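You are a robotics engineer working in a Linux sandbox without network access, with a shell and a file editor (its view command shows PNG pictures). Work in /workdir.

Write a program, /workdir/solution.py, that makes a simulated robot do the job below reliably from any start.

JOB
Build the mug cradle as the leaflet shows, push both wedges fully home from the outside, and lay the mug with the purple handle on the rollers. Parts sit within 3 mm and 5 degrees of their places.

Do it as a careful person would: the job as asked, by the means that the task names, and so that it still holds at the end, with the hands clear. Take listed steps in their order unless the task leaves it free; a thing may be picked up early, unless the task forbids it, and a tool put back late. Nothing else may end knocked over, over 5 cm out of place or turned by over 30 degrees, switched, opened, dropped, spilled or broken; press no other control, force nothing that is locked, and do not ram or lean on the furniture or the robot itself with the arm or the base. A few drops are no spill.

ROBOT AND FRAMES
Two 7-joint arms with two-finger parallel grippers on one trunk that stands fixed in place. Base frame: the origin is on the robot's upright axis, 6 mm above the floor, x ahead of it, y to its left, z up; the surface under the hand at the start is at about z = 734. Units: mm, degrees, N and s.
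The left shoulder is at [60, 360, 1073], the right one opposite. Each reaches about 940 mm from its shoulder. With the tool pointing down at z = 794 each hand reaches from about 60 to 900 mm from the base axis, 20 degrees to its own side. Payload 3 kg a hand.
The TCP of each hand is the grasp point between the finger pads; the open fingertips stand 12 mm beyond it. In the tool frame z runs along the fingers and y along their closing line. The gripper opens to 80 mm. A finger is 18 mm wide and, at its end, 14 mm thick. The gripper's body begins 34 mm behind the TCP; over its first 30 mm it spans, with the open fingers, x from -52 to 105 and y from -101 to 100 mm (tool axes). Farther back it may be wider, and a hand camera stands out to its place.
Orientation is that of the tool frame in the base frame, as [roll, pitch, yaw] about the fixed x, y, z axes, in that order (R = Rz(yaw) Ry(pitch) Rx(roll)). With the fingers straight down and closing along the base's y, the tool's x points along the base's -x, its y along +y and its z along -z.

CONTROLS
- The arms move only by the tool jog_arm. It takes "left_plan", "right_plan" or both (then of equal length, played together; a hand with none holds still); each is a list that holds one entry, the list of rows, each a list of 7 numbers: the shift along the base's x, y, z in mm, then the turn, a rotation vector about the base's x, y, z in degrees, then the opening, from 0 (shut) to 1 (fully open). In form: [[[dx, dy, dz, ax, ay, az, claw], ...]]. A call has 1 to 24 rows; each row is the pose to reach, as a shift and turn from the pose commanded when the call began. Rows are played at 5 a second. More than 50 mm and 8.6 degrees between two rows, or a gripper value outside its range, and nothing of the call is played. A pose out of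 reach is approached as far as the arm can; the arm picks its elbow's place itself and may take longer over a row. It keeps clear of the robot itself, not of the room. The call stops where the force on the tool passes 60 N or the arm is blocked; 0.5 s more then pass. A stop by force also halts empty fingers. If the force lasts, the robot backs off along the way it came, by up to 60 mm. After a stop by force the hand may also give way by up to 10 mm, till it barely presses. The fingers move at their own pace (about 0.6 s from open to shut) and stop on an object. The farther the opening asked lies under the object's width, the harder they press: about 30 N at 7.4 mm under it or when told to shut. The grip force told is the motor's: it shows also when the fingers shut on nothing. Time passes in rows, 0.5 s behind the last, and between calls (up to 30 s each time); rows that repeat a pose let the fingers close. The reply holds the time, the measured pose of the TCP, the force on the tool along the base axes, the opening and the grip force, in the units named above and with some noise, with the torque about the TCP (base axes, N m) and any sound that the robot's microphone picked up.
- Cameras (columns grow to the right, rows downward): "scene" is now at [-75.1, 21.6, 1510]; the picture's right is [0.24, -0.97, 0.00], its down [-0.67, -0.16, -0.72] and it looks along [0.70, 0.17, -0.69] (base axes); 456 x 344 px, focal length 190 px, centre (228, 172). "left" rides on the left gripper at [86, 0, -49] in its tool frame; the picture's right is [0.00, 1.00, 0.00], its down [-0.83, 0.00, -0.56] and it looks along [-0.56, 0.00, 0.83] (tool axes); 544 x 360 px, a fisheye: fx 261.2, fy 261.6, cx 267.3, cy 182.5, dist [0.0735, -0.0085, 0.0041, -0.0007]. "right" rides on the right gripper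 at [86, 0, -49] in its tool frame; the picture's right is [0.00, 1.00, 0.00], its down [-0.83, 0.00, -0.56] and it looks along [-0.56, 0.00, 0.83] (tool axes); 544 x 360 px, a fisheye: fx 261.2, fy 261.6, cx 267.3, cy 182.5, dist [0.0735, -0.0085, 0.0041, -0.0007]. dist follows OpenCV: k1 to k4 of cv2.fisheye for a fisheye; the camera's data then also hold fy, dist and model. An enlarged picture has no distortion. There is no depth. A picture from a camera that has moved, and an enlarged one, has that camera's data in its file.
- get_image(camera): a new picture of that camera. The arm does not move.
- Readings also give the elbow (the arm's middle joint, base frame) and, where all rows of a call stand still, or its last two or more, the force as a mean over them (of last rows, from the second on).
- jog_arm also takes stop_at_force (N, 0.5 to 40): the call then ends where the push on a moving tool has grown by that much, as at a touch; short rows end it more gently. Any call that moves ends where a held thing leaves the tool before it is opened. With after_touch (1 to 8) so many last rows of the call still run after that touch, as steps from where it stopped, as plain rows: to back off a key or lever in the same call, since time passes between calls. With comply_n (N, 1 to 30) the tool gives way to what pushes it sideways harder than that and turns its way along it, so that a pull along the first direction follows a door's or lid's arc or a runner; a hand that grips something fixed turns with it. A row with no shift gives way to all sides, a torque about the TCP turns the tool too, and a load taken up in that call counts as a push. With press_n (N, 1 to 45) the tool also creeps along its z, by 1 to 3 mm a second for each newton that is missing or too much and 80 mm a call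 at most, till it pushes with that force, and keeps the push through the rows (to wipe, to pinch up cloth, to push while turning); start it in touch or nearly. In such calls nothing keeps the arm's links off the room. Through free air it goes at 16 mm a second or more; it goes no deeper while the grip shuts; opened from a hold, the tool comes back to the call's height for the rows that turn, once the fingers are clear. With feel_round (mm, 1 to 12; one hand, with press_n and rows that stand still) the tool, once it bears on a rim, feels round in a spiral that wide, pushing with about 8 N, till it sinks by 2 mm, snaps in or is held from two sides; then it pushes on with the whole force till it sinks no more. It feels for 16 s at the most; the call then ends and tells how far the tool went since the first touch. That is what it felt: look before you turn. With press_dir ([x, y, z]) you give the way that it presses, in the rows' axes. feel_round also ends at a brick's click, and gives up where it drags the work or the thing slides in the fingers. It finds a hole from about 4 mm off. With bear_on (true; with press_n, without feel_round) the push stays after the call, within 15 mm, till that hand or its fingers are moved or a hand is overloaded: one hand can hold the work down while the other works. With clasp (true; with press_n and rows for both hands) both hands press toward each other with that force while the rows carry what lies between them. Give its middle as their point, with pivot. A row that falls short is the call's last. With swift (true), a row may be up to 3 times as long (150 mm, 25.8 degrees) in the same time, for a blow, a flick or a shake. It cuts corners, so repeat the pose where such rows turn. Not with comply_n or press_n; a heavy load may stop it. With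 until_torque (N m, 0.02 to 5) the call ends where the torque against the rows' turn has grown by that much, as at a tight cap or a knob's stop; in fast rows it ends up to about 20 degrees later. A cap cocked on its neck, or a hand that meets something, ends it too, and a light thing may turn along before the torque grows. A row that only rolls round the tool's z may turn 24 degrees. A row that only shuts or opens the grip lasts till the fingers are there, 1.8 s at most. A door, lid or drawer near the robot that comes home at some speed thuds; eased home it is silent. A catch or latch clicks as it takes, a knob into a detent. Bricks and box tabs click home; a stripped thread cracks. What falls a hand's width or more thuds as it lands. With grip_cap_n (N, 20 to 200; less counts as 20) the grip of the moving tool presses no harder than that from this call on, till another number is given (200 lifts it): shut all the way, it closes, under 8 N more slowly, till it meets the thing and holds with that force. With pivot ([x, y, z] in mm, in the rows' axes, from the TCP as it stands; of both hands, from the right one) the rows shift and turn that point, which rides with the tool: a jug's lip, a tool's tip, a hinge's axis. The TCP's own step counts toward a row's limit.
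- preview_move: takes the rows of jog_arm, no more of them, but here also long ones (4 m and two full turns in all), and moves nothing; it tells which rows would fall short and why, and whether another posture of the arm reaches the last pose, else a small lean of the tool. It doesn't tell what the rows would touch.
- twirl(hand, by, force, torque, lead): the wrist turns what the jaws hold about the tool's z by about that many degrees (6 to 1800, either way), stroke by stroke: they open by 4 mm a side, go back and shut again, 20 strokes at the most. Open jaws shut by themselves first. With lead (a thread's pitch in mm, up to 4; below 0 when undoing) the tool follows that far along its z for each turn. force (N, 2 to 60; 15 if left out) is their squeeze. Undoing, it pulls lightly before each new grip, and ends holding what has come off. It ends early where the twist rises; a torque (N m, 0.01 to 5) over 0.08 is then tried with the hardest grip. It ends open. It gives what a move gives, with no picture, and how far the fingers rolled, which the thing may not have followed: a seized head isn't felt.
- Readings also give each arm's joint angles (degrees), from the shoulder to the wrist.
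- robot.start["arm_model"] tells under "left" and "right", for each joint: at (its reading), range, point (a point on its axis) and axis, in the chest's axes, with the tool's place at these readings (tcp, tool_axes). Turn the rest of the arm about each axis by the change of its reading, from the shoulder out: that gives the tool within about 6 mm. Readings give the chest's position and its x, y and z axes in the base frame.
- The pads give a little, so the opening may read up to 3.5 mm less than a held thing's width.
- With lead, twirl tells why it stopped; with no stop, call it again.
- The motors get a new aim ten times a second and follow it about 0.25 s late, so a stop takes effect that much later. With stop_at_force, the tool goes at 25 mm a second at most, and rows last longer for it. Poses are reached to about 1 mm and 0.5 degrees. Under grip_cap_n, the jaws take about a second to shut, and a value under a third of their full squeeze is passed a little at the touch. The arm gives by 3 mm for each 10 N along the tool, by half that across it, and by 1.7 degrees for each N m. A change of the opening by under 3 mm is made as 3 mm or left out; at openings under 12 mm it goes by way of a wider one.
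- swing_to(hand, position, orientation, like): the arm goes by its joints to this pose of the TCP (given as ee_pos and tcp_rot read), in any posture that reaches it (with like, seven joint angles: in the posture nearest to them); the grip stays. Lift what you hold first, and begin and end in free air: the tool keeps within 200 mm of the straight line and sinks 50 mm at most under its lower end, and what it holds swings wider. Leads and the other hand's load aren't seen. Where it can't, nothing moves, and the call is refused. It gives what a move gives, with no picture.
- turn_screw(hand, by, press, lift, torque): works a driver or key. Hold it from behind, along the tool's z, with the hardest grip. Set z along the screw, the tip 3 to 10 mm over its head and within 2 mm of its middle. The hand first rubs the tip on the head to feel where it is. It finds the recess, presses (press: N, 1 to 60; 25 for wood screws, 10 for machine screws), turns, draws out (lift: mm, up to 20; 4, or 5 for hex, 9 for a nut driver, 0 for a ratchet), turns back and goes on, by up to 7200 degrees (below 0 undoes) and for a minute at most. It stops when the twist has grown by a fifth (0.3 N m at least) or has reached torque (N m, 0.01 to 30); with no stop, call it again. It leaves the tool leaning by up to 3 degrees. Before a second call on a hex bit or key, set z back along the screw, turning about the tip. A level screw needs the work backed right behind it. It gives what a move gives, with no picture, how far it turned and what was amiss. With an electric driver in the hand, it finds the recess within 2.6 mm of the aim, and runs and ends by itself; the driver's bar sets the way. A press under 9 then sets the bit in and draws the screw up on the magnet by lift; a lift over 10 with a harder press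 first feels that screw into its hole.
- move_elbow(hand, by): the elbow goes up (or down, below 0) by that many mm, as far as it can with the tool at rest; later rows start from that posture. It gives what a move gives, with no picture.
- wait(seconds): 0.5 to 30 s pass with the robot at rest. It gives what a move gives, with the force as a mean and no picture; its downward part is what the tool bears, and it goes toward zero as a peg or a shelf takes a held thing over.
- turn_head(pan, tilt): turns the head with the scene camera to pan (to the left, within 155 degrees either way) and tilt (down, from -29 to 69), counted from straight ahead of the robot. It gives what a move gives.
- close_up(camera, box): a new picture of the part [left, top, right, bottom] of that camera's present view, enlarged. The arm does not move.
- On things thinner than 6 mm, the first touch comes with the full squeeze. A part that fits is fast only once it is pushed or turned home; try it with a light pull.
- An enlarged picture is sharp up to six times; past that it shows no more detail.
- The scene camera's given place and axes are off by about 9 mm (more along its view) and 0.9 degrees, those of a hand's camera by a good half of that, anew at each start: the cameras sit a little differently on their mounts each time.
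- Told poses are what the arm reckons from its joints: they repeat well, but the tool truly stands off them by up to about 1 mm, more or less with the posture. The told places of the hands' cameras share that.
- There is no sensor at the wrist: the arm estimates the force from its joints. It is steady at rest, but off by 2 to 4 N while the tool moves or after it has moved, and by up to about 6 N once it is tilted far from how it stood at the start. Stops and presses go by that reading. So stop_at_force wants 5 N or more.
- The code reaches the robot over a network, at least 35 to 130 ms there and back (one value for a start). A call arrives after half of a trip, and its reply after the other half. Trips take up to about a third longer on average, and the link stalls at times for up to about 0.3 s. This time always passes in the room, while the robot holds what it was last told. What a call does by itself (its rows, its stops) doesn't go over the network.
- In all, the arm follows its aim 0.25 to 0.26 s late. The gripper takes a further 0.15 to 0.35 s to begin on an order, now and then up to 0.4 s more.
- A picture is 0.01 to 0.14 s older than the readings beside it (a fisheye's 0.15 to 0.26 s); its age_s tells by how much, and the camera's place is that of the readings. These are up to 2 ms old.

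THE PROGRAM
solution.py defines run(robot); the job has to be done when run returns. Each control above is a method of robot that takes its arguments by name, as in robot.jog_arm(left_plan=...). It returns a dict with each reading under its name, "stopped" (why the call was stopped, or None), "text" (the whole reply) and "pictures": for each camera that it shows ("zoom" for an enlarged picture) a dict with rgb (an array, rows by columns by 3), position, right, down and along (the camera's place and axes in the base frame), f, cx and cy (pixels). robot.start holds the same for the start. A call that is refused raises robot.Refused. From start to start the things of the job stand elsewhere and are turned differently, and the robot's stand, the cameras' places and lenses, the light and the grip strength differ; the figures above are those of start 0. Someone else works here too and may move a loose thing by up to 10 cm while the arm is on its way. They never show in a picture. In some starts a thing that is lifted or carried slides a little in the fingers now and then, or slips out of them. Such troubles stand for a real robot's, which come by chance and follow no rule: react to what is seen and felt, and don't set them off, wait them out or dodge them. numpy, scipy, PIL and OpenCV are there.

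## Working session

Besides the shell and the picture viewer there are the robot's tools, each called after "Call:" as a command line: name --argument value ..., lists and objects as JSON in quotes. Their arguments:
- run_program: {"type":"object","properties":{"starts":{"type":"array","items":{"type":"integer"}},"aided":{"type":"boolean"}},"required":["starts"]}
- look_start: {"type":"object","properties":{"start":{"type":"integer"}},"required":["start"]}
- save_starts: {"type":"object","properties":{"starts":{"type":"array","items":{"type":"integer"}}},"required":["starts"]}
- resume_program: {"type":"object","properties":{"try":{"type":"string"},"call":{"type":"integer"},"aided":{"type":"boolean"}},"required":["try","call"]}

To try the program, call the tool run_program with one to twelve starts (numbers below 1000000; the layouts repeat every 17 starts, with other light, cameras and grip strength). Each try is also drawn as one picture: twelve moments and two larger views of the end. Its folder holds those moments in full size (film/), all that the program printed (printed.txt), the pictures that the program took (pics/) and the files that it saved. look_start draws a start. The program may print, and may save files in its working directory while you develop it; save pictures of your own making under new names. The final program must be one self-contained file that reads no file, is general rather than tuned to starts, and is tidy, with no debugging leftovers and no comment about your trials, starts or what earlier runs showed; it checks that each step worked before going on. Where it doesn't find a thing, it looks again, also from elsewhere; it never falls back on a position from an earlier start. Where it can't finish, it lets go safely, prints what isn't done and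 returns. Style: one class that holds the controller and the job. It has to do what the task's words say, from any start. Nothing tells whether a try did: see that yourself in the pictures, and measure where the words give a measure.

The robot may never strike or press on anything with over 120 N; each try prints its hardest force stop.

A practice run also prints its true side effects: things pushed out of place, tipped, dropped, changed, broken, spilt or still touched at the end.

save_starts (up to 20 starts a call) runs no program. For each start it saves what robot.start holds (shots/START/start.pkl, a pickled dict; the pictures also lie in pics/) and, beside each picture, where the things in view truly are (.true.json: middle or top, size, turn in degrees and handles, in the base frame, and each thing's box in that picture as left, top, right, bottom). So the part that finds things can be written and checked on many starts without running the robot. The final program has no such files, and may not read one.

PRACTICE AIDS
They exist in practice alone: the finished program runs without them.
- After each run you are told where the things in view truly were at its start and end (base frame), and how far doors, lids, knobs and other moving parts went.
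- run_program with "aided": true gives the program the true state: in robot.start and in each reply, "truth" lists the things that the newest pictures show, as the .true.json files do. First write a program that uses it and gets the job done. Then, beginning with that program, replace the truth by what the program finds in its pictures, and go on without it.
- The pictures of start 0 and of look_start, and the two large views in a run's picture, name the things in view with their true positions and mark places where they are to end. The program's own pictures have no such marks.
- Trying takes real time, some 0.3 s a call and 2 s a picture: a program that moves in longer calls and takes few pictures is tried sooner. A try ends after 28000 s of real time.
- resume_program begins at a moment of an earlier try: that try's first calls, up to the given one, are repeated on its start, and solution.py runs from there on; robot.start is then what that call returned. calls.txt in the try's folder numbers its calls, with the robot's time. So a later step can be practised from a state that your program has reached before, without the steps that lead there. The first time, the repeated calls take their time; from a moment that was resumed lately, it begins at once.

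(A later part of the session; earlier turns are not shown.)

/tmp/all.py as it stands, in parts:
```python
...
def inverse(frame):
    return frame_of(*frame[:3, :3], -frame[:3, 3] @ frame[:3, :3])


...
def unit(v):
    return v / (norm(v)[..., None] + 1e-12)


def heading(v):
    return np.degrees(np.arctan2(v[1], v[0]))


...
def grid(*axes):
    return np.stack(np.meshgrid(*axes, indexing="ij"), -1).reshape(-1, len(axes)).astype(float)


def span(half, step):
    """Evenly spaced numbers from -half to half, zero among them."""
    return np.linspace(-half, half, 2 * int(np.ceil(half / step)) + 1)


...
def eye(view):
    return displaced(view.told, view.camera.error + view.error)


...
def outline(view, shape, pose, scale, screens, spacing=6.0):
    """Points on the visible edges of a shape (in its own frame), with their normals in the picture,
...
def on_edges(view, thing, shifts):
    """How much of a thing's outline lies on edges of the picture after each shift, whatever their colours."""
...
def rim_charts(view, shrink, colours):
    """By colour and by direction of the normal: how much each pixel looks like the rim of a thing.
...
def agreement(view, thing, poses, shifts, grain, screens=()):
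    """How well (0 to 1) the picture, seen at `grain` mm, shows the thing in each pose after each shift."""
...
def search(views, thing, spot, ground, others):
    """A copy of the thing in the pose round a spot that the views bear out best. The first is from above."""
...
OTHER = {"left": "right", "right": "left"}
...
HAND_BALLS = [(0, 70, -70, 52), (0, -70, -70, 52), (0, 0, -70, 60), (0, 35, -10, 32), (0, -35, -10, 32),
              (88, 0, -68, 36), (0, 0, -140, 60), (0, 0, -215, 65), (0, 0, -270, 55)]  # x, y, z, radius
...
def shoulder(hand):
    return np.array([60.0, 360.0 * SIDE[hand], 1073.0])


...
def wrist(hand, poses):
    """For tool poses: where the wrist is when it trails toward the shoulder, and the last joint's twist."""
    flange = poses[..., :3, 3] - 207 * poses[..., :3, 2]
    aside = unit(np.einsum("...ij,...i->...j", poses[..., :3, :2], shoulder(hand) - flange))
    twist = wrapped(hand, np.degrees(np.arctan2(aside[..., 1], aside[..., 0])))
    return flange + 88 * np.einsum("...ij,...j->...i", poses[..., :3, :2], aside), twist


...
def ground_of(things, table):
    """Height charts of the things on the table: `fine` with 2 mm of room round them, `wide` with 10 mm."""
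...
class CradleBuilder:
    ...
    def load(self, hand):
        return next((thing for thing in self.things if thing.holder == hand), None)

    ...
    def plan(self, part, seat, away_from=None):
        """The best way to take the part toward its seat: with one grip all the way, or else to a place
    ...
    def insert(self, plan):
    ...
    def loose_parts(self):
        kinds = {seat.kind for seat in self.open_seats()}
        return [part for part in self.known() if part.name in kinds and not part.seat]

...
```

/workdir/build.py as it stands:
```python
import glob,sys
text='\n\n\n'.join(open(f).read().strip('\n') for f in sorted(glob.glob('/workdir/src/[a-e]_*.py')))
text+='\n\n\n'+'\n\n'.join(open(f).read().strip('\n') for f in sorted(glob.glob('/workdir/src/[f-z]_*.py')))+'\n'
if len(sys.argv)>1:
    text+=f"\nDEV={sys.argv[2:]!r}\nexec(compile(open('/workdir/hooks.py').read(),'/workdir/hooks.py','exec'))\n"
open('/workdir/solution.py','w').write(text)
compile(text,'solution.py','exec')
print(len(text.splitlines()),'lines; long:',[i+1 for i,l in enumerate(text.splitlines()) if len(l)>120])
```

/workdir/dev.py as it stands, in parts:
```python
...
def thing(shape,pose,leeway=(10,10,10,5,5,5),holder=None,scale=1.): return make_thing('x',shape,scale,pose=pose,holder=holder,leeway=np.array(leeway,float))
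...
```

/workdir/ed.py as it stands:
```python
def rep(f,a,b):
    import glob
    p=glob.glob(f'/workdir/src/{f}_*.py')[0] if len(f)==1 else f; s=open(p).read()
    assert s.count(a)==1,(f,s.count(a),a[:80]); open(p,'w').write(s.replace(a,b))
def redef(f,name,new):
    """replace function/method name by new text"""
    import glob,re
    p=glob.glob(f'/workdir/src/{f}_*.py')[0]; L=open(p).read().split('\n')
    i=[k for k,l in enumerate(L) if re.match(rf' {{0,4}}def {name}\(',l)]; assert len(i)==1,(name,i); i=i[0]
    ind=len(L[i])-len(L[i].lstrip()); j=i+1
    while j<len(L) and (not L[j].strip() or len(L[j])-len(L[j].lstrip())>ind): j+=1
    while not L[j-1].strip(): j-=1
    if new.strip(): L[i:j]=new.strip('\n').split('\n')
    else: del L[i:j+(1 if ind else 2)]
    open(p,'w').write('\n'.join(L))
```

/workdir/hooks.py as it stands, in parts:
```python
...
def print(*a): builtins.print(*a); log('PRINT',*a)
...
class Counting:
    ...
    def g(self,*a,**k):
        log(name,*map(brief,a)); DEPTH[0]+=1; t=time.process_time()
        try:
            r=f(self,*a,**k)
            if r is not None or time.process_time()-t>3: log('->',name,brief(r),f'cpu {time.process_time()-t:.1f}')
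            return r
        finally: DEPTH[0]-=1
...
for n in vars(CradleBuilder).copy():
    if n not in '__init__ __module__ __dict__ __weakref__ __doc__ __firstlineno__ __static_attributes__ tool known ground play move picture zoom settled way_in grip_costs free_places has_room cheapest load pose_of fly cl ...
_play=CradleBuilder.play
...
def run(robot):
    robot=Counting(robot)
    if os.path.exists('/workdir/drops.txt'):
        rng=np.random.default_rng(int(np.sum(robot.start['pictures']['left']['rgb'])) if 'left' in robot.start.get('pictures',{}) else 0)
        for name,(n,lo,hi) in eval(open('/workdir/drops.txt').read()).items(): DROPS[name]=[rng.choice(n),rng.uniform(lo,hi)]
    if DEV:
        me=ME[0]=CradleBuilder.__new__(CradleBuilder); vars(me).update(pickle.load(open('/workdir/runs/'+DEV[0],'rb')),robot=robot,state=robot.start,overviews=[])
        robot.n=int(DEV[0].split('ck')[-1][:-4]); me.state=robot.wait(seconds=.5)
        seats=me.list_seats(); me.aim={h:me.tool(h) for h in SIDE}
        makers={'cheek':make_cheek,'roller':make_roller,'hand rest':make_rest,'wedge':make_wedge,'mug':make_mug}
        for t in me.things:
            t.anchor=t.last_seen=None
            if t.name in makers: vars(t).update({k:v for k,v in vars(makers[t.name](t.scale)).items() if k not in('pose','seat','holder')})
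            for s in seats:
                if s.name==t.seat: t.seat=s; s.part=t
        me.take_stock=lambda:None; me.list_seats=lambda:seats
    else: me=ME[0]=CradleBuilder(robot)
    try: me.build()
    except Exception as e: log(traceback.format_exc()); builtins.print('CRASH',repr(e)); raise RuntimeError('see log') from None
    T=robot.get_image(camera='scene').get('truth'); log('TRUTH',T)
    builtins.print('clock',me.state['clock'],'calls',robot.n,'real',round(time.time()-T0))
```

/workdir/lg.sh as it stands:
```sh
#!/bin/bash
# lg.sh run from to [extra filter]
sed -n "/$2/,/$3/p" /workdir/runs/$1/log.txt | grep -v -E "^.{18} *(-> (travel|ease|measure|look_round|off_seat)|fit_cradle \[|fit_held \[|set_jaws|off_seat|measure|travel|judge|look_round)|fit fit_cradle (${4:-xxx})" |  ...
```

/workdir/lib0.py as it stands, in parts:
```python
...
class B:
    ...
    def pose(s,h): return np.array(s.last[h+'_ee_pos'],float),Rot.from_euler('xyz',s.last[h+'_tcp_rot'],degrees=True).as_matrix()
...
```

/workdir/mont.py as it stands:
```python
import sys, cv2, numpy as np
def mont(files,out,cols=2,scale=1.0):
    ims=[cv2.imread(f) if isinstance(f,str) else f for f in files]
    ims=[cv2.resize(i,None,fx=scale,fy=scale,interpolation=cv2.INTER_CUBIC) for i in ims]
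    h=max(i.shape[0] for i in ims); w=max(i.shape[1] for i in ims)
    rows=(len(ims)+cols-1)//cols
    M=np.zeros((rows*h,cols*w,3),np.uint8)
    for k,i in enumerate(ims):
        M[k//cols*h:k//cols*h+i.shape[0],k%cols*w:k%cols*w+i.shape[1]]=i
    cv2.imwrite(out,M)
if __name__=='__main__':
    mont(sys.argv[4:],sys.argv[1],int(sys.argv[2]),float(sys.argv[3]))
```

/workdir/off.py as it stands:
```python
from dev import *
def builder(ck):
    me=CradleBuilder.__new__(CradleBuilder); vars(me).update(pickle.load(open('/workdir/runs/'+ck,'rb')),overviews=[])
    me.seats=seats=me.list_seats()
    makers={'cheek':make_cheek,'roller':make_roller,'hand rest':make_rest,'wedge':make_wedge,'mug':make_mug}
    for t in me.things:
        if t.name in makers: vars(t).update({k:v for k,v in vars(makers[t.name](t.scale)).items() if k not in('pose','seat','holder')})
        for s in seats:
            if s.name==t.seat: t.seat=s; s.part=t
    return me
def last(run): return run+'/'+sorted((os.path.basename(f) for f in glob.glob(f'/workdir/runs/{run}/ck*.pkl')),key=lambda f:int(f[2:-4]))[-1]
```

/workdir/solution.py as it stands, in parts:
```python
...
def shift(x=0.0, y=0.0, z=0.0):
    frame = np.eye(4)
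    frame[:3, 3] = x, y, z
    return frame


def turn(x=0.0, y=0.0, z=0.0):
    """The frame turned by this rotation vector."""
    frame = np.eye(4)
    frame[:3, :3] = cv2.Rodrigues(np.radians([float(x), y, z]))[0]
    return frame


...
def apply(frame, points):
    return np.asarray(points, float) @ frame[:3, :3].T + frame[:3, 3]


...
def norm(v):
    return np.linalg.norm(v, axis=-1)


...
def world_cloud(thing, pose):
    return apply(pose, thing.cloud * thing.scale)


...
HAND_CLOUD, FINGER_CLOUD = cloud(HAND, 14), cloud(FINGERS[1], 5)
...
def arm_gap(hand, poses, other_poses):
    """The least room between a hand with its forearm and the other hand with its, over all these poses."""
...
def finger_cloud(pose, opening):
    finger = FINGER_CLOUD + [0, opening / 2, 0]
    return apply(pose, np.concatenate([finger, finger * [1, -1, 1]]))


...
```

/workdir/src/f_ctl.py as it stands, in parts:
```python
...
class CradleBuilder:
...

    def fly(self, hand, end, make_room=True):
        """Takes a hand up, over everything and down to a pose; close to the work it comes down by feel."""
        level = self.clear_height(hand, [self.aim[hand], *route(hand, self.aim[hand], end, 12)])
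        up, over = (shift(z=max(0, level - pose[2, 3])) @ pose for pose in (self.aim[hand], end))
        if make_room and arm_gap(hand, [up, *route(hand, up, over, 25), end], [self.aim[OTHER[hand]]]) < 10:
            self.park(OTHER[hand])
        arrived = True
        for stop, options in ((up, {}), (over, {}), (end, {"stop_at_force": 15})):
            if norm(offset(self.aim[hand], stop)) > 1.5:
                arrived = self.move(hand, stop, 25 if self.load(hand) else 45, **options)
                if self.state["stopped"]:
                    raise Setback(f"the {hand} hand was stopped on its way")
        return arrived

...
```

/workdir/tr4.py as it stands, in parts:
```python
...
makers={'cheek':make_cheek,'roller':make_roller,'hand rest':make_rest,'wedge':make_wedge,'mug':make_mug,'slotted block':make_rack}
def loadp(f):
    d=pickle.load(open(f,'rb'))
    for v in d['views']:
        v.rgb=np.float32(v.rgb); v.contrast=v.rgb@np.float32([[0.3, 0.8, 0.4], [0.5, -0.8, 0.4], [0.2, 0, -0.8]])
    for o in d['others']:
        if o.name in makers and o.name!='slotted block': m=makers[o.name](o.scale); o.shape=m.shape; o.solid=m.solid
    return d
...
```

```bash
cd /workdir && cat src/c_vis.py
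```

```text
# ---------------------------------------------------------------- pictures

def make_view(picture, camera):
    """A picture with its camera: `told` is the place given, `camera.error` corrects it."""
    axes = np.column_stack([picture[key] for key in ("right", "down", "along")])
    told = frame_of(*Rotation.from_matrix(axes).as_matrix().T, picture["position"])
    rgb = cv2.GaussianBlur(np.asarray(picture["rgb"], np.float32), (0, 0), 0.8)
    contrast = rgb @ np.float32([[0.3, 0.8, 0.4], [0.5, -0.8, 0.4], [0.2, 0, -0.8]])
    return SimpleNamespace(
        camera=camera, told=told, rgb=rgb, contrast=contrast, size=np.array(rgb.shape[1::-1]),
        focal=np.array([picture["f"], picture.get("fy", picture["f"])]),
        centre=np.array([picture["cx"], picture["cy"]]) - 0.5, bend=picture.get("dist"),
        error=np.zeros(6), tools={}, screens=[], explained=np.zeros((0, 2)), charts={})


def eye(view):
    return displaced(view.told, view.camera.error + view.error)


def project(view, points):
    local = apply(inverse(eye(view)), points)
    if view.bend is None:
        return local[..., :2] / np.maximum(local[..., 2:], 1.0) * view.focal + view.centre
    theta = np.arctan2(norm(local[..., :2]), local[..., 2])
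    radius = theta * np.polyval([*view.bend[::-1], 1.0], theta ** 2)
    return unit(local[..., :2]) * radius[..., None] * view.focal + view.centre


def within(view, pixels, border=3):
    return ((pixels > border) & (pixels < view.size - 1 - border)).all(-1)


def read_at(image, pixels):
    """The image at pixels of the shape (rows, columns, 2)."""
    parts = [cv2.remap(image, np.float32(pixels[i:i + 30000]), None, cv2.INTER_LINEAR,
                       borderMode=cv2.BORDER_REPLICATE) for i in range(0, len(pixels), 30000)]
    return np.concatenate(parts)


def place_in(view, thing):
    """Where a thing was when the picture was taken; a held thing's pose counts from its tool."""
    return view.tools[thing.holder] @ thing.pose if thing.holder else thing.pose


def screens_for(view, thing, others):
    return [(o.shape, place_in(view, o), o.scale) for o in others if o is not thing] + view.screens


def hidden(origin, points, screens):
    """Which points lie behind any of the screens (shape, pose, scale), seen from origin."""
    behind = np.zeros(len(points), bool)
    for shape, pose, scale in screens:
        start = apply(inverse(pose), origin) / scale
        lines = apply(inverse(pose), points) / scale - start
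        corners = shape.triangles - start
        with np.errstate(divide="ignore", invalid="ignore"):
            spans = np.array([corners.min((0, 1)), corners.max((0, 1))])[:, None] / lines
        near = np.flatnonzero(~behind & (spans.min(0).max(1) < np.minimum(spans.max(0).min(1), 1)))
        front = (corners[:, 0] * shape.facing).sum(1) < 0
        corners, count = corners[front], shape.count[front]
        solid = np.abs(np.linalg.det(corners)) > 1e-3
        if len(near) and solid.any():
            parts = np.float32(np.linalg.inv(corners[solid]).transpose(0, 2, 1)) @ np.float32(lines[near].T)
            hit = (parts.min(1) >= 0) & (parts.sum(1) > 1 + 0.8 / norm(lines[near]))
            behind[near] = count[solid] @ hit > 0
    return behind


def outline(view, shape, pose, scale, screens, spacing=6.0):
    """Points on the visible edges of a shape (in its own frame), with their normals in the picture,
    whether each lies on the shape's rim (its normal then points off the shape) and its colour."""
    origin = eye(view)[:3, 3]
    start, end, first, second = shape.edges.transpose(1, 0, 2)
    toward = unit(apply(inverse(pose), origin) / scale - (start + end) / 2)
    faces = np.array([(toward * first).sum(1), (toward * second).sum(1)])
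    rim = (faces[0] > 0) != (faces[1] > 0)
    keep = np.flatnonzero(rim | ((faces.min(0) > 0.08) & ((first * second).sum(1) < 0.6)))
    ends = project(view, apply(pose, shape.edges[keep, :2] * scale))
    lengths = np.minimum(norm(ends[:, 1] - ends[:, 0]), 1200.0) + 1e-9
    marks = np.arange(spacing / 2, lengths.sum(), spacing)
    which = np.searchsorted(np.cumsum(lengths), marks)
    share = ((np.cumsum(lengths)[which] - marks) / lengths[which])[:, None]
    which = keep[which]
    points = start[which] * share + end[which] * (1 - share)
    world = apply(pose, points * scale)
    seen = within(view, project(view, world)) & ((world - origin) @ eye(view)[:3, 2] > 20)
    seen[seen] = ~hidden(origin, world[seen], [(shape, pose, scale), *screens])
    which, points, world = which[seen], points[seen], world[seen]
    pixels = project(view, world)
    along = unit(project(view, world + unit(end - start)[which] @ pose[:3, :3].T * 0.2) - pixels)
    off = project(view, world + (first + second)[which] @ pose[:3, :3].T * 0.2) - pixels
    normals = along[:, ::-1] * [1, -1]
    normals *= np.where((normals * off).sum(1) < 0, -1, 1)[:, None]
    return points, normals, rim[which], shape.colours[which]


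def edges_near(view, pixels, normals, reach):
    """The strongest edges along each normal: how far off they lie, and their strengths."""
    steps = np.arange(-reach - 2, reach + 3)
    lines = pixels[:, None] + normals[:, None] * steps[:, None]
    beside = (normals[:, ::-1] * [1, -1])[:, None]
    profile = sum(read_at(view.contrast, lines + beside * k) for k in (-2, 0, 2)) / 3
    slope = norm(profile[:, 2:] - profile[:, :-2]) / 2
    before, middle, after = slope[:, :-2], slope[:, 1:-1], slope[:, 2:]
    strength = np.where((middle > before) & (middle >= after) & (middle > 2.0), middle, 0)
    where = steps[2:-2] + 0.5 * (after - before) / np.maximum(2 * middle - before - after, 1e-6)
    best = np.argsort(-strength, axis=1)[:, :4]
    return np.take_along_axis(where, best, 1), np.take_along_axis(strength, best, 1)


def match_edges(view, thing, others, reach):
    """Pairs a thing's outline with the edges of a picture up to `reach` mm from it."""
    pose = place_in(view, thing)
    points, normals, rim, _ = outline(view, thing.shape, pose, thing.scale, screens_for(view, thing, others))
    if len(points) < 5:
        return None
    world = apply(pose, points * thing.scale)
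    pixels = project(view, world)
    grain = np.median(apply(inverse(eye(view)), world)[:, 2]) / view.focal[0]
    where, strength = edges_near(view, pixels, normals, int(np.clip(reach / grain, 3, 60)))
    return SimpleNamespace(view=view, thing=thing, points=points, normals=normals, rim=rim, pixels=pixels,
                           where=where, strength=strength, grain=grain, width=max(reach / grain / 2, 1.2))


def misfit(match):
    """For each outline point: pixels to its likeliest edge, the trust in that, and the point itself."""
    world = apply(place_in(match.view, match.thing), match.points * match.thing.scale)
    gaps = match.where - ((project(match.view, world) - match.pixels) * match.normals).sum(1)[:, None]
    trust = match.strength / (match.strength + 8.0) / (1 + (gaps / match.width) ** 2) ** 2
    pick = np.arange(len(gaps)), trust.argmax(1)
    return gaps[pick], trust[pick], world


def fit(views, things, others=(), reaches=(5, 3, 1.5, 0.8, 0.5), calibrate=False, rescale=False):
    """Moves the things until their outlines lie on the edges in the views.

    Each thing is held to its anchor, or else to its pose, by its `leeway` (mm and degrees). The cameras'
    mounting errors and the lying things' scale can be fitted along. Sets each thing's `support`,
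    the share of its rim that lies on an edge, and `evidence`, the number of such points.
    """
    cameras = list({id(v.camera): v.camera for v in views}.values()) if calibrate else []
    blocks = {id(item): slice(6 * i, 6 * i + 6) for i, item in enumerate([*things, *views, *cameras])}
    firmness = np.concatenate([*(t.leeway for t in things), *(v.camera.shake for v in views),
                               *(c.leeway for c in cameras), [0.05 if rescale else 1e-7]]) ** -2.0
    anchors, size = [t.pose if t.anchor is None else t.anchor for t in things], len(firmness)
    everything = list({id(t): t for t in [*things, *others]}.values())
    for view in views:
        view.error = np.zeros(6)
    for reach in reaches:
        matches = [m for v in views for t in things if (m := match_edges(v, t, everything, reach))]
        for _ in range(4):
            drift = np.concatenate([*(offset(a, t.pose) for a, t in zip(anchors, things)),
                                    *(item.error for item in [*views, *cameras]), [0]])
            matrix, pull = np.diag(firmness), -firmness * drift
            for m in matches:
                gaps, trust, world = misfit(m)
                pixels = project(m.view, world)
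                slope = np.column_stack([((project(m.view, world + 0.01 * axis) - pixels) * m.normals).sum(1)
                                         for axis in (X, Y, Z)]) * 100
                rows = np.zeros((len(gaps), size))
                for item, frame, sign in ((m.thing, place_in(m.view, m.thing), 1), (m.view, eye(m.view), -1),
                                          (m.view.camera, eye(m.view), -1)):
                    if id(item) in blocks:
                        twist = np.radians(np.cross(world - frame[:3, 3], slope))
                        rows[:, blocks[id(item)]] = sign * np.c_[slope @ frame[:3, :3], twist @ frame[:3, :3]]
                if not m.thing.holder:
                    rows[:, -1] = ((world - m.thing.pose[:3, 3]) * slope).sum(1)
                weighted = rows.T * trust / (1.0 + 0.25 * m.width ** 2)
                matrix += weighted @ rows
                pull += weighted @ gaps
            step = np.linalg.solve(matrix, pull)
            for thing in things:
                thing.pose = displaced(thing.pose, step[blocks[id(thing)]])
                thing.scale *= 1 if thing.holder else 1 + step[-1]
            for item in [*views, *cameras]:
                item.error = item.error + step[blocks[id(item)]]
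    for thing in things:
        hits = [np.zeros(0, bool)]
        for m in matches:
            if m.thing is thing:
                gaps, trust, _ = misfit(m)
                hits.append(((np.abs(gaps) < max(1.3, 0.45 / m.grain)) & (trust > 0.02))[m.rim])
        thing.evidence = int(np.concatenate(hits).sum())
        thing.support = thing.evidence / max(len(np.concatenate(hits)), 1)


def on_edges(view, thing, shifts):
    """How much of a thing's outline lies on edges of the picture after each shift, whatever their colours."""
    pose = place_in(view, thing)
    points, normals, _, _ = outline(view, thing.shape, pose, thing.scale, [])
    pixels = project(view, apply(pose, points * thing.scale) + shifts[:, None])
    blurred = cv2.GaussianBlur(view.contrast, (0, 0), 2)
    slope = norm(read_at(blurred, pixels + 3 * normals) - read_at(blurred, pixels - 3 * normals))
    return (slope / (slope + 10)).mean(1)


def ramp(values, zero, one):
    return np.clip((values - zero) / (one - zero), 0, 1)


def likeness(rgb):
    """How much each pixel looks like WOOD (or glare on it), RED, GREEN, PURPLE, BLACK and WHITE."""
    red, blue = (np.log((rgb[..., channel] + 4) / (rgb[..., 1] + 4)) for channel in (0, 2))
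    light = rgb.max(-1) / np.float32(np.percentile(rgb[::3, ::3].max(-1), 85) + 1)
    grey = ramp(np.hypot(red, blue), 0.55, 0.35)
    is_red = ramp(red - 0.7 * np.abs(blue), 0.25, 0.42)
    is_wood = ramp(0.6 * red - blue, 0.1, 0.3) * ramp(red, -0.2, -0.08) * (1 - is_red)
    glare = ramp(rgb[..., 0], 238, 250) * cv2.dilate(is_wood, np.ones((5, 5)))
    return [np.maximum(is_wood, glare), is_red,
            ramp(red + blue, -0.3, -0.45) * ramp(red, -0.1, -0.2), ramp(blue, 0.25, 0.5) * ramp(red, -0.05, 0.12),
            ramp(light, 0.56, 0.3) * grey, ramp(light, 0.35, 0.55) * grey]


def rim_charts(view, shrink, colours):
    """By colour and by direction of the normal: how much each pixel looks like the rim of a thing.
    Wood is often seen against other wood, so only its edge tells it from what lies behind."""
    rgb, contrast = (cv2.resize(image, None, fx=shrink, fy=shrink, interpolation=cv2.INTER_AREA)
                     for image in (view.rgb, view.contrast))
    looks = likeness(rgb)
    across, down = (cv2.Sobel(contrast, -1, dx, 1 - dx, scale=1 / 8) for dx in (1, 0))
    pixels = np.indices(rgb.shape[1::-1], np.float32).T.copy()
    charts = np.full((len(looks), 16, rgb.shape[0] + 2, rgb.shape[1] + 2), 0.25, np.float32)
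    for k, (x, y) in enumerate(np.float32(circle(16))):
        slope = norm(across * x + down * y)
        edge = cv2.GaussianBlur(np.maximum(slope - norm(down * x - across * y), 0) / (slope + 3), (3, 3), 0)
        for colour in colours:
            inner, outer = (read_at(looks[colour], pixels + np.array([x, y]) * step) for step in (-1.3, 1.3))
            stands_out = edge if colour == WOOD else 1 - outer
            charts[colour, k, 1:-1, 1:-1] = inner * (0.1 + 0.55 * edge + 0.35 * stands_out)
    columns, rows = np.int32((view.explained[:, None] + 0.5) * shrink + 1 + circle(4) * 0.7).reshape(-1, 2).T
    charts[:, :, rows, columns] = np.minimum(charts[:, :, rows, columns], 0.3)
    return charts


def explain(view, things):
    """Marks the outlines of known things, so that a search does not take them for something else."""
    for thing in things:
        pose = place_in(view, thing)
        points = outline(view, thing.shape, pose, thing.scale, screens_for(view, thing, things), 3.0)[0]
        view.explained = np.concatenate([view.explained, project(view, apply(pose, points * thing.scale))])


def agreement(view, thing, poses, shifts, grain, screens=()):
    """How well (0 to 1) the picture, seen at `grain` mm, shows the thing in each pose after each shift."""
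    middle = centre(thing, poses[0])
    pixel = norm(middle - eye(view)[:3, 3]) / view.focal[0]
    shrink = min(1.0, 1.25 ** round(np.log(pixel / grain) / np.log(1.25)))
    key = shrink, frozenset(thing.shape.colours)
    if key not in view.charts:
        view.charts[key] = rim_charts(view, *key)
    charts = view.charts[key]
    probes = np.array([0 * X, X, Y, Z]) * 20
    blend = np.float32([1 - shifts.sum(1) / 20, *shifts.T / 20])
    places = np.float32((project(view, middle + shifts).T[:, None] + 0.5) * shrink + 1).copy()
    height, width = charts.shape[2:]
    last = np.float32([width - 1, height - 1])[:, None, None]
    scores = np.full((len(poses), len(shifts)), 0.25, np.float32)
    for score, pose in zip(scores, poses):
        points, normals, rim, colours = outline(view, thing.shape, pose, thing.scale, screens, thing.radius / 8 / pixel)
        if rim.sum() >= 8:
            world = apply(pose, points[rim] * thing.scale)
            around = (project(view, world + probes[:, None]) - project(view, middle + probes)[:, None]) * shrink
            column, row = np.int32(np.clip(np.float32(around.T) @ blend + places, 0, last))
            chart = colours[rim] * 16 + np.int32(np.round(heading(normals[rim].T) / 22.5)) % 16
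            score[:] = charts.take((np.int32(chart[:, None]) * height + row) * width + column).mean(0)
    return scores


def patches(views, thing, ground, others, count):
    """Places where the views show a patch of the thing's colour and about its size, apart from the others."""
    xs, ys = (np.arange(*limits, 4.0) for limits in WORK_AREA)
    points = grid(xs, ys, [thing.colour_height])
    points[:, 2] += height_at(ground.fine, points)
    amount, weight = np.zeros(len(points)), np.full(len(points), 0.3)
    for view in views:
        pixels = project(view, points)
        seen = within(view, pixels) & ~hidden(eye(view)[:3, 3], points, view.screens)
        looks = likeness(view.rgb)[thing.colour]
        for other in others:
            if thing.colour in other.shape.colours:
                rim = cv2.convexHull(np.int32(project(view, world_cloud(other, place_in(view, other)))))
                cv2.polylines(cv2.fillConvexPoly(looks, rim, 0), [rim], True, 0, 4)
        amount += read_at(looks, pixels[:, None])[:, 0] * seen
        weight += seen
    chart = (amount / weight).reshape(len(xs), len(ys))
    near, far = (cv2.GaussianBlur(chart, (0, 0), thing.radius * share / 4).ravel() for share in (0.25, 0.8))
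    bare = points[:, 2] < points[:, 2].min() + 1
    off_board = cv2.distanceTransform(np.uint8(bare).reshape(chart.shape), cv2.DIST_L2, 3).ravel() * 4
    amount, found = (near - 0.7 * far) / (1 + (off_board / 80) ** 2), []
    least = max(0.25 * amount.max(), 0.01)
    while len(found) < count and amount.max() > least:
        found.append(points[amount.argmax()])
        amount[norm(points[:, :2] - found[-1][:2]) < thing.spread + 12] = 0
    return found


def guesses(views, thing, spot, levels, count):
    """Copies of the thing in its likeliest poses round a spot, resting on any of the levels."""
    reach = span(thing.spread, thing.grain)
    poses = [shift(*spot[:2], levels[0]) @ turn(z=yaw) @ rest
             for rest in (resting(thing, stance) for stance in thing.stances) for yaw in thing.yaws]
    return likeliest(views, thing, poses, grid(reach, reach, np.subtract(levels, levels[0])), count)


def likeliest(views, thing, poses, shifts, count):
    scores = np.mean([agreement(view, thing, poses, shifts, thing.grain) for view in views], 0)
    return [copy_of(thing, pose=shift(*shifts[scores[i].argmax()]) @ poses[i], score=scores[i].max())
            for i in np.argsort(-scores.max(1))[:count]]


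def tilted_guess(views, guess):
    """The likeliest of the tilts and depths that would make a guess look much the same in the first view."""
    middle, aside = centre(guess, guess.pose), span(guess.grain, guess.grain)
    poses = [shift(*middle) @ turn(*tilt) @ shift(*-middle) @ guess.pose
             for tilt in grid(span(30, 10), span(30, 10), span(5, 5))]
    depths = np.outer(np.arange(-4, 13) * guess.grain, unit(eye(views[0])[:3, 3] - middle))
    return likeliest(views, guess, poses, (depths[:, None] + grid(aside, aside, [0])).reshape(-1, 3), 1)[0]


def share_in_sight(views, thing, others):
    counts = [[len(outline(view, thing.shape, thing.pose, thing.scale, screens, 12.0)[0])
               for screens in (screens_for(view, thing, others), [])] for view in views]
    shown, whole = np.sum(counts, 0)
    return shown / max(whole, 1)


def belies(view, thing):
    """Whether the view shows the green of a thing that is taken to lie with its green side down."""
    if thing.colour != GREEN or thing.pose[2, 2] > -0.5:
        return False
    middle = project(view, apply(thing.pose, grid(span(10, 5), span(30, 5), [0])))
    return read_at(likeness(view.rgb)[GREEN], middle[None]).mean() > 0.25


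def search(views, thing, spot, ground, others):
    """A copy of the thing in the pose round a spot that the views bear out best. The first is from above."""
    def best_of(options):
        for guess in options:
            fit(views, [guess], others, (2 * thing.grain, 3, 1.5, 0.8, 0.5))
            judge(views, guess, others)
            guess.score *= min(1, 2 * share_in_sight(views, guess, others))
            if any(norm(centre(guess, guess.pose) - twin) < 8 for twin in twins) or belies(views[0], guess):
                guess.score = guess.support = 0
        return max(options, key=lambda guess: guess.score)

    twins = [centre(other, other.pose) for other in others if other.name == thing.name and not other.holder]
    for view in views:
        explain(view, [other for other in others if thing.colour in other.shape.colours])
    around = height_at(ground.fine, spot + grid(*[span(thing.radius + thing.spread / 2, 3)] * 2, [0]))
    levels = [level + lift for level, count in zip(*np.unique(np.round(around), return_counts=True))
              if count > len(around) / 12 for lift in (0, 5)]
    ranked = guesses(views, thing, spot, levels, 40)
    best = best_of(ranked[:8])
    if best.support < 0.85 or best.score < thing.least_score:
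        best = best_of([best, *(tilted_guess(views, g) for g in guesses(views[:1], thing, spot, levels[::2], 6))])
    if best.support < 0.75 or best.score < thing.least_score:
        best = best_of([best, *ranked[8:], *guesses(views, thing, centre(best, best.pose), levels, 8)])
    spins = [best.pose @ turn(z=spin) for spin in thing.spins]
    return best_of([best, *likeliest(views, thing, spins, np.zeros((1, 3)), 2)])


def judge(views, thing, others):
    """Sets the thing's `score`: how well its edges and its colour bear out its pose."""
    looks = [agreement(view, thing, [place_in(view, thing)], np.zeros((1, 3)), thing.grain / 2,
                       screens_for(view, thing, others)).item() for view in views]
    thing.score = (thing.support + np.mean(looks)) / 2
```

```bash
cd /workdir && (dmesg 2>/dev/null | grep -i -E "killed process|oom" | tail -12 | cut -c1-220); cat tr4.py; python3 -c "
from PIL import Image; import glob
print([(Image.open(f).size) for f in sorted(glob.glob('runs/041_start322/pics/*.png'))[:14]])"
```

```text
from dev import *
makers={'cheek':make_cheek,'roller':make_roller,'hand rest':make_rest,'wedge':make_wedge,'mug':make_mug,'slotted block':make_rack}
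def loadp(f):
    d=pickle.load(open(f,'rb'))
    for v in d['views']:
        v.rgb=np.float32(v.rgb); v.contrast=v.rgb@np.float32([[0.3, 0.8, 0.4], [0.5, -0.8, 0.4], [0.2, 0, -0.8]])
    for o in d['others']:
        if o.name in makers and o.name!='slotted block': m=makers[o.name](o.scale); o.shape=m.shape; o.solid=m.solid
    return d
if __name__=='__main__':
  for f in sys.argv[1:]:
    d=loadp(f); t=makers[d['name']](d['k']); t0=time.time()
    b=search(d['views'],t,d['spot'],ground_of([o for o in d['others'] if not o.holder],d['level']-12),d['others'])
    T=[u for u in d['truth'] if d['name'] in u['name'] and not(d['name']=='roller' and 'rest' in u['name'])]
    c=centre(b,b.pose); e=min((c-u['centre'] for u in T),key=norm) if T else None
    print(f[5:-4],'%.2f sup %.2f'%(b.score,b.support),None if e is None else e.round(1),round(time.time()-t0))
[(544, 360), (544, 360), (456, 344), (544, 360), (544, 360), (544, 544), (544, 544), (544, 544), (544, 544), (544, 544), (544, 360), (544, 544), (544, 360), (544, 544)]
```

```bash
cd /workdir && cat > /tmp/m1.py <<'E'
import sys; sys.path.insert(0,'/workdir')
from tr4 import *
import tracemalloc,resource
print('rss0',resource.getrusage(0).ru_maxrss//1024)
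tracemalloc.start()
for f in sorted(glob.glob('/workdir/runs/041_start322/ov/*.pkl'))[:7]+sorted(glob.glob('/workdir/runs/03*/ov/*cheek.pkl'))[-1:]:
    d=loadp(f); t=makers[d['name']](d['k']); tracemalloc.reset_peak()
    b=search(d['views'],t,d['spot'],ground_of([o for o in d['others'] if not o.holder],d['level']-12),d['others'])
    print(f[-30:],tracemalloc.get_traced_memory()[1]>>20,resource.getrusage(0).ru_maxrss//1024)
v=d['views'][0]; pad=b; tracemalloc.reset_peak(); print(len(outline(v,b.shape,b.pose,b.scale,[])[0]))
on_edges(v,b,grid(span(13, 1), span(13, 1), span(22, 2))); print(tracemalloc.get_traced_memory()[1]>>20,resource.getrusage(0).ru_maxrss//1024)
from off import *
me=builder('041_start322/ck71.pkl')
for t in me.loose_parts():
    tracemalloc.reset_peak(); s=[s for s in me.seats if s.kind==t.name][0]; me.plan(t,s,away_from=me.base.pose[:3,3]); print(t.name,len(t.grips),tracemalloc.get_traced_memory()[1]>>20)
E
python3 /tmp/m1.py
```

```text
rss0 79
v/0033_search_slottedblock.pkl 144 230
tart322/ov/0039_search_mug.pkl 135 238
22/ov/0047_search_handrest.pkl 223 327
t322/ov/0053_search_roller.pkl 74 330
t322/ov/0059_search_roller.pkl 75 330
rt322/ov/0065_search_wedge.pkl 46 330
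rt322/ov/0071_search_wedge.pkl 46 330
rt306/ov/0090_search_cheek.pkl 487 591
133
630 779
cheek 42 502
cheek 42 502
mug 210 517
hand rest 148 532
roller 486 568
roller 486 568
wedge 78 604
wedge 78 604
```

```bash
cd /workdir && python3 tr4.py runs/041_start322/ov/00[345]*.pkl > /tmp/before.txt; python3 - <<'E'
from ed import *
rep('c','charts = np.full((len(looks), 16,','charts = np.full((len(colours), 16,')
rep('c','''        for colour in colours:
            inner''','''        for chart, colour in zip(charts, colours):
            inner''')
rep('c','charts[colour, k, 1:-1, 1:-1] =','chart[k, 1:-1, 1:-1] =')
rep('c','''    key = shrink, frozenset(thing.shape.colours)
    if key not in view.charts:
        view.charts[key] = rim_charts(view, *key)
    charts = view.charts[key]
''','''    palette = tuple(np.unique(thing.shape.colours))
    if (shrink, palette) not in view.charts:
        view.charts[shrink, palette] = rim_charts(view, shrink, palette)
    charts = view.charts[shrink, palette]
''')
rep('c','chart = colours[rim] * 16 + np.int32','chart = np.searchsorted(palette, colours[rim]) * 16 + np.int32')
rep('c','scores = np.mean([agreement(view, thing, poses, shifts, thing.grain) for view in views], 0)','scores = sum(agreement(view, thing, poses, shifts, thing.grain) for view in views) / len(views)')
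E
python3 tr4.py runs/041_start322/ov/00[345]*.pkl > /tmp/after.txt; cat /tmp/before.txt /tmp/after.txt; python3 /tmp/m1.py; python3 build.py dev; python3 lint.py
W=200 ./lg.sh 041_start327 "mount hand rest" "mount right wedge" "base|cheek|roller|hand|wedge" | grep -v -E "holds|best_of|face " | head -60
```

```text
041_start322/ov/0033_search_slottedblock 0.71 sup 0.94 [-13.4  -1.3  54.6] 2
041_start322/ov/0039_search_mug 0.79 sup 0.95 [-1.2 -1.4  1.2] 6
041_start322/ov/0047_search_handrest 0.78 sup 0.92 [-1.2 -1.6 -0.6] 5
041_start322/ov/0053_search_roller 0.80 sup 0.91 [-0.7 -1.  -0.8] 2
041_start322/ov/0059_search_roller 0.77 sup 0.84 [-0.7 -1.6 -0.8] 3
041_start322/ov/0033_search_slottedblock 0.71 sup 0.94 [-13.4  -1.3  54.6] 2
041_start322/ov/0039_search_mug 0.79 sup 0.95 [-1.2 -1.4  1.2] 7
041_start322/ov/0047_search_handrest 0.78 sup 0.92 [-1.2 -1.6 -0.6] 5
041_start322/ov/0053_search_roller 0.80 sup 0.91 [-0.7 -1.  -0.8] 2
041_start322/ov/0059_search_roller 0.77 sup 0.84 [-0.7 -1.6 -0.8] 2
rss0 79
v/0033_search_slottedblock.pkl 53 139
tart322/ov/0039_search_mug.pkl 69 156
22/ov/0047_search_handrest.pkl 94 188
t322/ov/0053_search_roller.pkl 45 199
t322/ov/0059_search_roller.pkl 45 199
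rt322/ov/0065_search_wedge.pkl 31 199
rt322/ov/0071_search_wedge.pkl 31 199
rt306/ov/0090_search_cheek.pkl 159 264
133
265 398
cheek 42 137
cheek 42 137
mug 210 152
hand rest 148 167
roller 486 202
roller 486 202
wedge 78 239
wedge 78 239
1830 lines; long: [549]
UNDEF side top
UNDEF a top
unused: ['__init__']
220 mount hand rest
220 advance hand rest
220 find_missing hand rest
220 plan hand rest hand rest
220 -> plan plan(left,50,cost 4.1,place <[640. 107. 746.2] x9 z[-0.0, -0.0, 1.0]>) cpu 0.2
220 take left hand rest ns
221 play left 6 [-0.45, 0.12, 0.07] [-0.12, -0.12, -0.01] F [0.3, 2.6, 0.9] open 55.9 j [ 0 29 14]
221 recheck left hand rest
222 fit recheck hand rest <[639.6 106.6 746.3] x8 z[-0.0, -0.0, 1.0]> sup 0.94/148 |err [-0.4 0.6 -0.5] yaw -81.0 tilt 0 d [-0.5 -0.3 0.1 -0.1 0.1 -0.2] 
223 play left 2 [-0.24, 0.3, 0.29] [0.12, -0.14, 0.11] F [0.4, 2.5, 1.8] open 55.9 j [ 0 33 14]
224 play left 2 [-0.01, -0.18, 0.22] [0.12, -0.14, 0.11] F [0.6, 3.0, 2.7] open 55.9 j [ 0 37 15]
225 play left 3 [-0.0, -0.03, 0.16] [0.03, 0.27, 0.04] F [0.6, 2.3, 3.9] open 40.8 j [ 0 37 14]
226 play left 4 [0.1, 0.18, -0.09] [0.12, 0.21, 0.03] F [-0.7, 1.9, -0.2] open 40.8 j [ 1 33 14]
226 watch_held hand rest [left]
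227 held 1 err [-0.2 0.2 -0.2] yaw -81.0 tilt 0 d [-0. -0.2 0.7 -0. -0.2 0.1] from grip [-0. -0.2 0.7 -0. -0.2 0.1]
227 insert plan(left,50,cost 4.1,place <[640. 107. 746.2] x9 z[-0.0, -0.0, 1.0]>)
227 approach hand rest hand rest <[0. 0. 0.] x0 z[0.0, 0.0, 1.0]>
227 carry hand rest <[716.5 114.7 913. ] x6 z[0.0, 0.0, 1.0]>
228 play left 6 [-0.83, -0.27, -0.67] [0.34, 0.47, -0.38] F [-2.0, 2.5, -1.9] open 40.8 j [ 1 18 13]
230 play left 5 [-5.09, -2.67, -2.2] [-0.57, 1.76, -2.48] F [-16.3, 0.4, 0.6] open 41.1 j [ 0 28 12]
230 PRINT hand rest: the left hand does not get there
230 survey
230 park left
231 play left 11 [0.34, 0.73, 0.45] [-0.12, 0.1, 0.35] F [-0.8, 2.4, 1.9] open 41.0 j [-16 16 7]
232 play right 3 [-0.18, 0.65, 0.16] [-0.35, -0.16, 0.03] F [-1.5, 0.0, 1.2] open 80.1 j [28 63 8]
233 play right 11 [0.12, 0.25, 0.52] [-0.03, 0.22, -0.02] F [-0.6, 0.0, 0.4] open 80.1 j [35 55 -4]
235 play right 7 [-0.4, 0.41, -0.54] [0.0, -0.0, -0.03] F [1.0, -0.5, -0.3] open 80.1 j [ 50 46 -16]
237 play right 14 [-0.13, -0.17, 0.16] [0.1, -0.02, -0.03] F [0.3, -0.1, 1.2] open 80.1 j [23 49 6]
238 -> survey True cpu 1.5
238 advance hand rest
238 set_aside hand rest
238 nearest_free_place hand rest [[<[0. 0. 0.] x0 z[0.0, 0.0, 1.0]>,0],[<[0. 0. 0.] x180 z[0.0, 0.0, -1.0]>,0],[<[632.1 322.7 900.5] x7 z[0.0, 0.0, 1.0]>,10]]
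238 -> nearest_free_place <[625.7 266.4 745.8] x7 z[-0.0, -0.0, 1.0]> cpu 0.0
238 put_down hand rest <[625.7 266.4 745.8] x7 z[-0.0, -0.0, 1.0]>
238 carry hand rest <[625.7 266.4 770.8] x7 z[-0.0, -0.0, 1.0]>
239 play left 7 [0.48, -0.37, 0.0] [-0.55, -0.3, 0.14] F [-1.4, 2.7, 5.0] open 41.0 j [-11 31 10]
239 watch_held hand rest [left]
240 held 1 err [ 0.2 -0.2 -0.7] yaw -84.0 tilt 7 d [ -0.2 -0.2 -11.4 7.2 -1.1 -0.5] from grip [ -0.2 -0.3 -10.7 7.2 -1.2 -0.3]
240 lower hand rest
241 play left 2 [0.03, -0.06, 0.12] [-0.09, -0.18, 0.1] F [-0.1, 1.1, 2.9] open 41.0 j [-11 30 10]
241 let_go hand rest
242 play left 3 [0.12, -0.24, 0.09] [-0.06, -0.12, -0.03] F [0.0, 1.0, 3.0] open 49.0 j [-11 30 10]
243 play left 5 [0.09, -0.07, 0.06] [-0.04, -0.09, 0.08] F [0.9, 0.6, 1.8] open 49.0 j [-11 24 9]
243 lose hand rest
243 find_missing hand rest
243 find hand rest
243 examine hand rest [625.9 265.1 761. ] 0
244 play left 15 [-0.2, 0.08, -0.22] [0.0, -0.0, 0.02] F [-1.0, 3.1, 1.4] open 79.9 j [16 22 -7]
246 play left 10 [-0.18, 0.16, 0.08] [-0.0, -0.0, 0.02] F [1.1, 4.1, 1.8] open 79.9 j [24 -2 -6]
248 play left 14 [0.54, 0.42, 0.28] [-0.02, -0.14, -0.06] F [-0.2, 2.8, 2.2] open 79.9 j [ 19 0 -20]
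249 search 0.77 hand rest <[625.5 267.9 746. ] x6 z[0.01, -0.0, 1.0]> sup 0.84/360 |err [ 0.5 0.9 -0.9] yaw -84.0 tilt 0 cpu 7
249 -> examine True cpu 7.6
249 -> find None cpu 7.6
249 -> find_missing None cpu 7.6
249 plan hand rest hand rest
249 -> plan plan(left,14,cost 0.1,place <[625.5 267.9 746.3] x6 z[0.01, -0.0, 1.0]>) cpu 0.1
249 take left hand rest ns
250 play left 7 [0.21, -0.51, -0.25] [0.04, 0.23, 0.0] F [-1.0, 3.6, 3.1] open 55.9 j [ 26 29 -16]
250 recheck left hand rest
251 fit recheck hand rest <[625.3 268. 746.9] x6 z[0.0, -0.01, 1.0]> sup 0.94/188 |err [0.3 1. 0. ] yaw -84.0 tilt 0 d [-0.2 0.1 0.6 0.1 -0.4 -0. ] 
```

```bash
cd /workdir; W=200 ./lg.sh 041_start327 "mount front roller" "mount hand rest" "base|cheek|roller|hand|wedge" | grep -v -E "holds|best_of" | grep -E "plan|face|carry|let_go|park"; sed -n 549p solution.py; python3 - <<'E'
from off import *
me=builder('041_start327/ck220.pkl')
print(me.aim['right'].round(2)); print(me.aim['left'].round(2))
rest=[t for t in me.things if t.name=='hand rest'][0]
pose=shift(716.5,114.7,913)@turn(z=6); g=rest.grips[50].pose; print(g.round(1))
print(arm_gap('left',[pose@g],[me.aim['right']]))
P=world_cloud(rest,pose); H=np.concatenate([apply(me.aim['right'],HAND_CLOUD),finger_cloud(me.aim['right'],34)])
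print(norm(P[:,None]-H).min())
E
grep -n "arm_gap" src/*.py
```

```text
189 plan roller front roller
189 -> plan plan(right,130,cost 3.1,place <[820.1 -84.1 762.8] x7 z[0.0, 0.0, 1.0]>) cpu 0.9
196 insert plan(right,130,cost 3.1,place <[820.1 -84.1 762.8] x7 z[0.0, 0.0, 1.0]>)
196 carry roller <[759.7 120.6 836.8] x96 z[-0.16, -0.02, 0.99]>
196 park left
201 face left arr(35, 3) 35 35 330
205 carry roller <[760.4 120.5 820.3] x97 z[-0.16, -0.02, 0.99]>
216 let_go roller
            chart = np.searchsorted(palette, colours[rim]) * 16 + np.int32(np.round(heading(normals[rim].T) / 22.5)) % 16
[[  0.15  -0.98   0.12 759.88]
 [ -0.96  -0.11   0.26 109.05]
 [ -0.24  -0.16  -0.96 843.13]
 [  0.     0.     0.     1.  ]]
[[ -0.16   0.98   0.07 729.77]
 [  0.91   0.17  -0.38 290.04]
 [ -0.39  -0.    -0.92 984.55]
 [  0.     0.     0.     1.  ]]
[[ 0.   1.   0.   0. ]
 [ 0.9  0.  -0.3 84.3]
 [-0.3  0.  -0.9 16.2]
 [ 0.   0.   0.   1. ]]
26.246322875060855
2.1832718816606818
src/d_arm.py:65:def arm_gap(hand, poses, other_poses):
src/f_ctl.py:93:        if make_room and arm_gap(hand, [up, *route(hand, up, over, 25), end], [self.aim[OTHER[hand]]]) < 10:
src/f_ctl.py:160:                    and (not clear_of or arm_gap(hand, [poses[i]], clear_of) > 20)):
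```

```bash
cd /workdir && python3 - <<'E'
from ed import *
redef('d','arm_gap','''def arm_balls(hand, poses, load):
    """Middles and radii of balls that stand for a hand, its forearm and its load in all these poses."""
    tools = np.array(poses)
    joint = wrist(hand, tools)[0]
    back = unit(shoulder(hand) + 250 * Z - joint)
    held = world_cloud(load, load.pose)[::len(load.cloud) // 40 + 1] if load else []
    balls = HAND_BALLS + [(*point, 15) for point in held]
    middles = [tools[:, :3] @ [*ball[:3], 1] for ball in balls] + [joint + back * d for d in (0, 110, 220)]
    return np.concatenate(middles), np.repeat([ball[3] for ball in balls] + [105, 105, 85], len(tools))
''')
rep('f','make_room and arm_gap(','make_room and self.arm_gap(')
rep('f','clear_of or arm_gap(','clear_of or self.arm_gap(')
rep('f','''    def fly(self''','''    def arm_gap(self, hand, poses, other_poses):
        """The least room between the two arms over all these poses."""
        first, first_radii = arm_balls(hand, poses, self.load(hand))
        second, second_radii = arm_balls(OTHER[hand], other_poses, self.load(OTHER[hand]))
        return (norm(first[:, None] - second) - first_radii[:, None] - second_radii).min()

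    def fly(self''')
rep('c','''            chart = np.searchsorted(palette, colours[rim]) * 16 + np.int32(np.round(heading(normals[rim].T) / 22.5)) % 16
''','''            direction = np.int32(np.round(heading(normals[rim].T) / 22.5)) % 16
            chart = np.searchsorted(palette, colours[rim]) * 16 + direction
''')
rep('/workdir/hooks.py',"lies_on_base'.split()","lies_on_base arm_gap'.split()")
rep('/workdir/hooks.py',"'real',round(time.time()-T0))","'real',round(time.time()-T0),'MB',__import__('resource').getrusage(0).ru_maxrss>>10)")
E
python3 build.py dev; python3 lint.py; python3 - <<'E'
from off import *
me=builder('041_start327/ck220.pkl')
rest=[t for t in me.things if t.name=='hand rest'][0]
pose=shift(716.5,114.7,913)@turn(z=6); g=rest.grips[50].pose
rest.holder='left'; rest.pose=inverse(g)
print(me.arm_gap('left',[pose@g],[me.aim['right']]))
for t in me.things[4:]:
    P=world_cloud(t,np.eye(4)); S=P[::len(t.cloud)//40+1]; print(t.name,len(P),len(S),norm(P[:,None]-S).min(1).max().round())
E
for d in runs/041_start{320,321,323,324,325,326,328,330,331}; do rm -rf $d/pics $d/ov; done
```

```text
1836 lines; long: []
UNDEF side top
UNDEF a top
unused: ['__init__']
-55.88313829100655
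cheek 120 30 24.0
cheek 120 30 24.0
mug 685 39 43.0
hand rest 190 38 15.0
roller 139 35 17.0
roller 139 35 17.0
wedge 368 37 9.0
wedge 368 37 9.0
```

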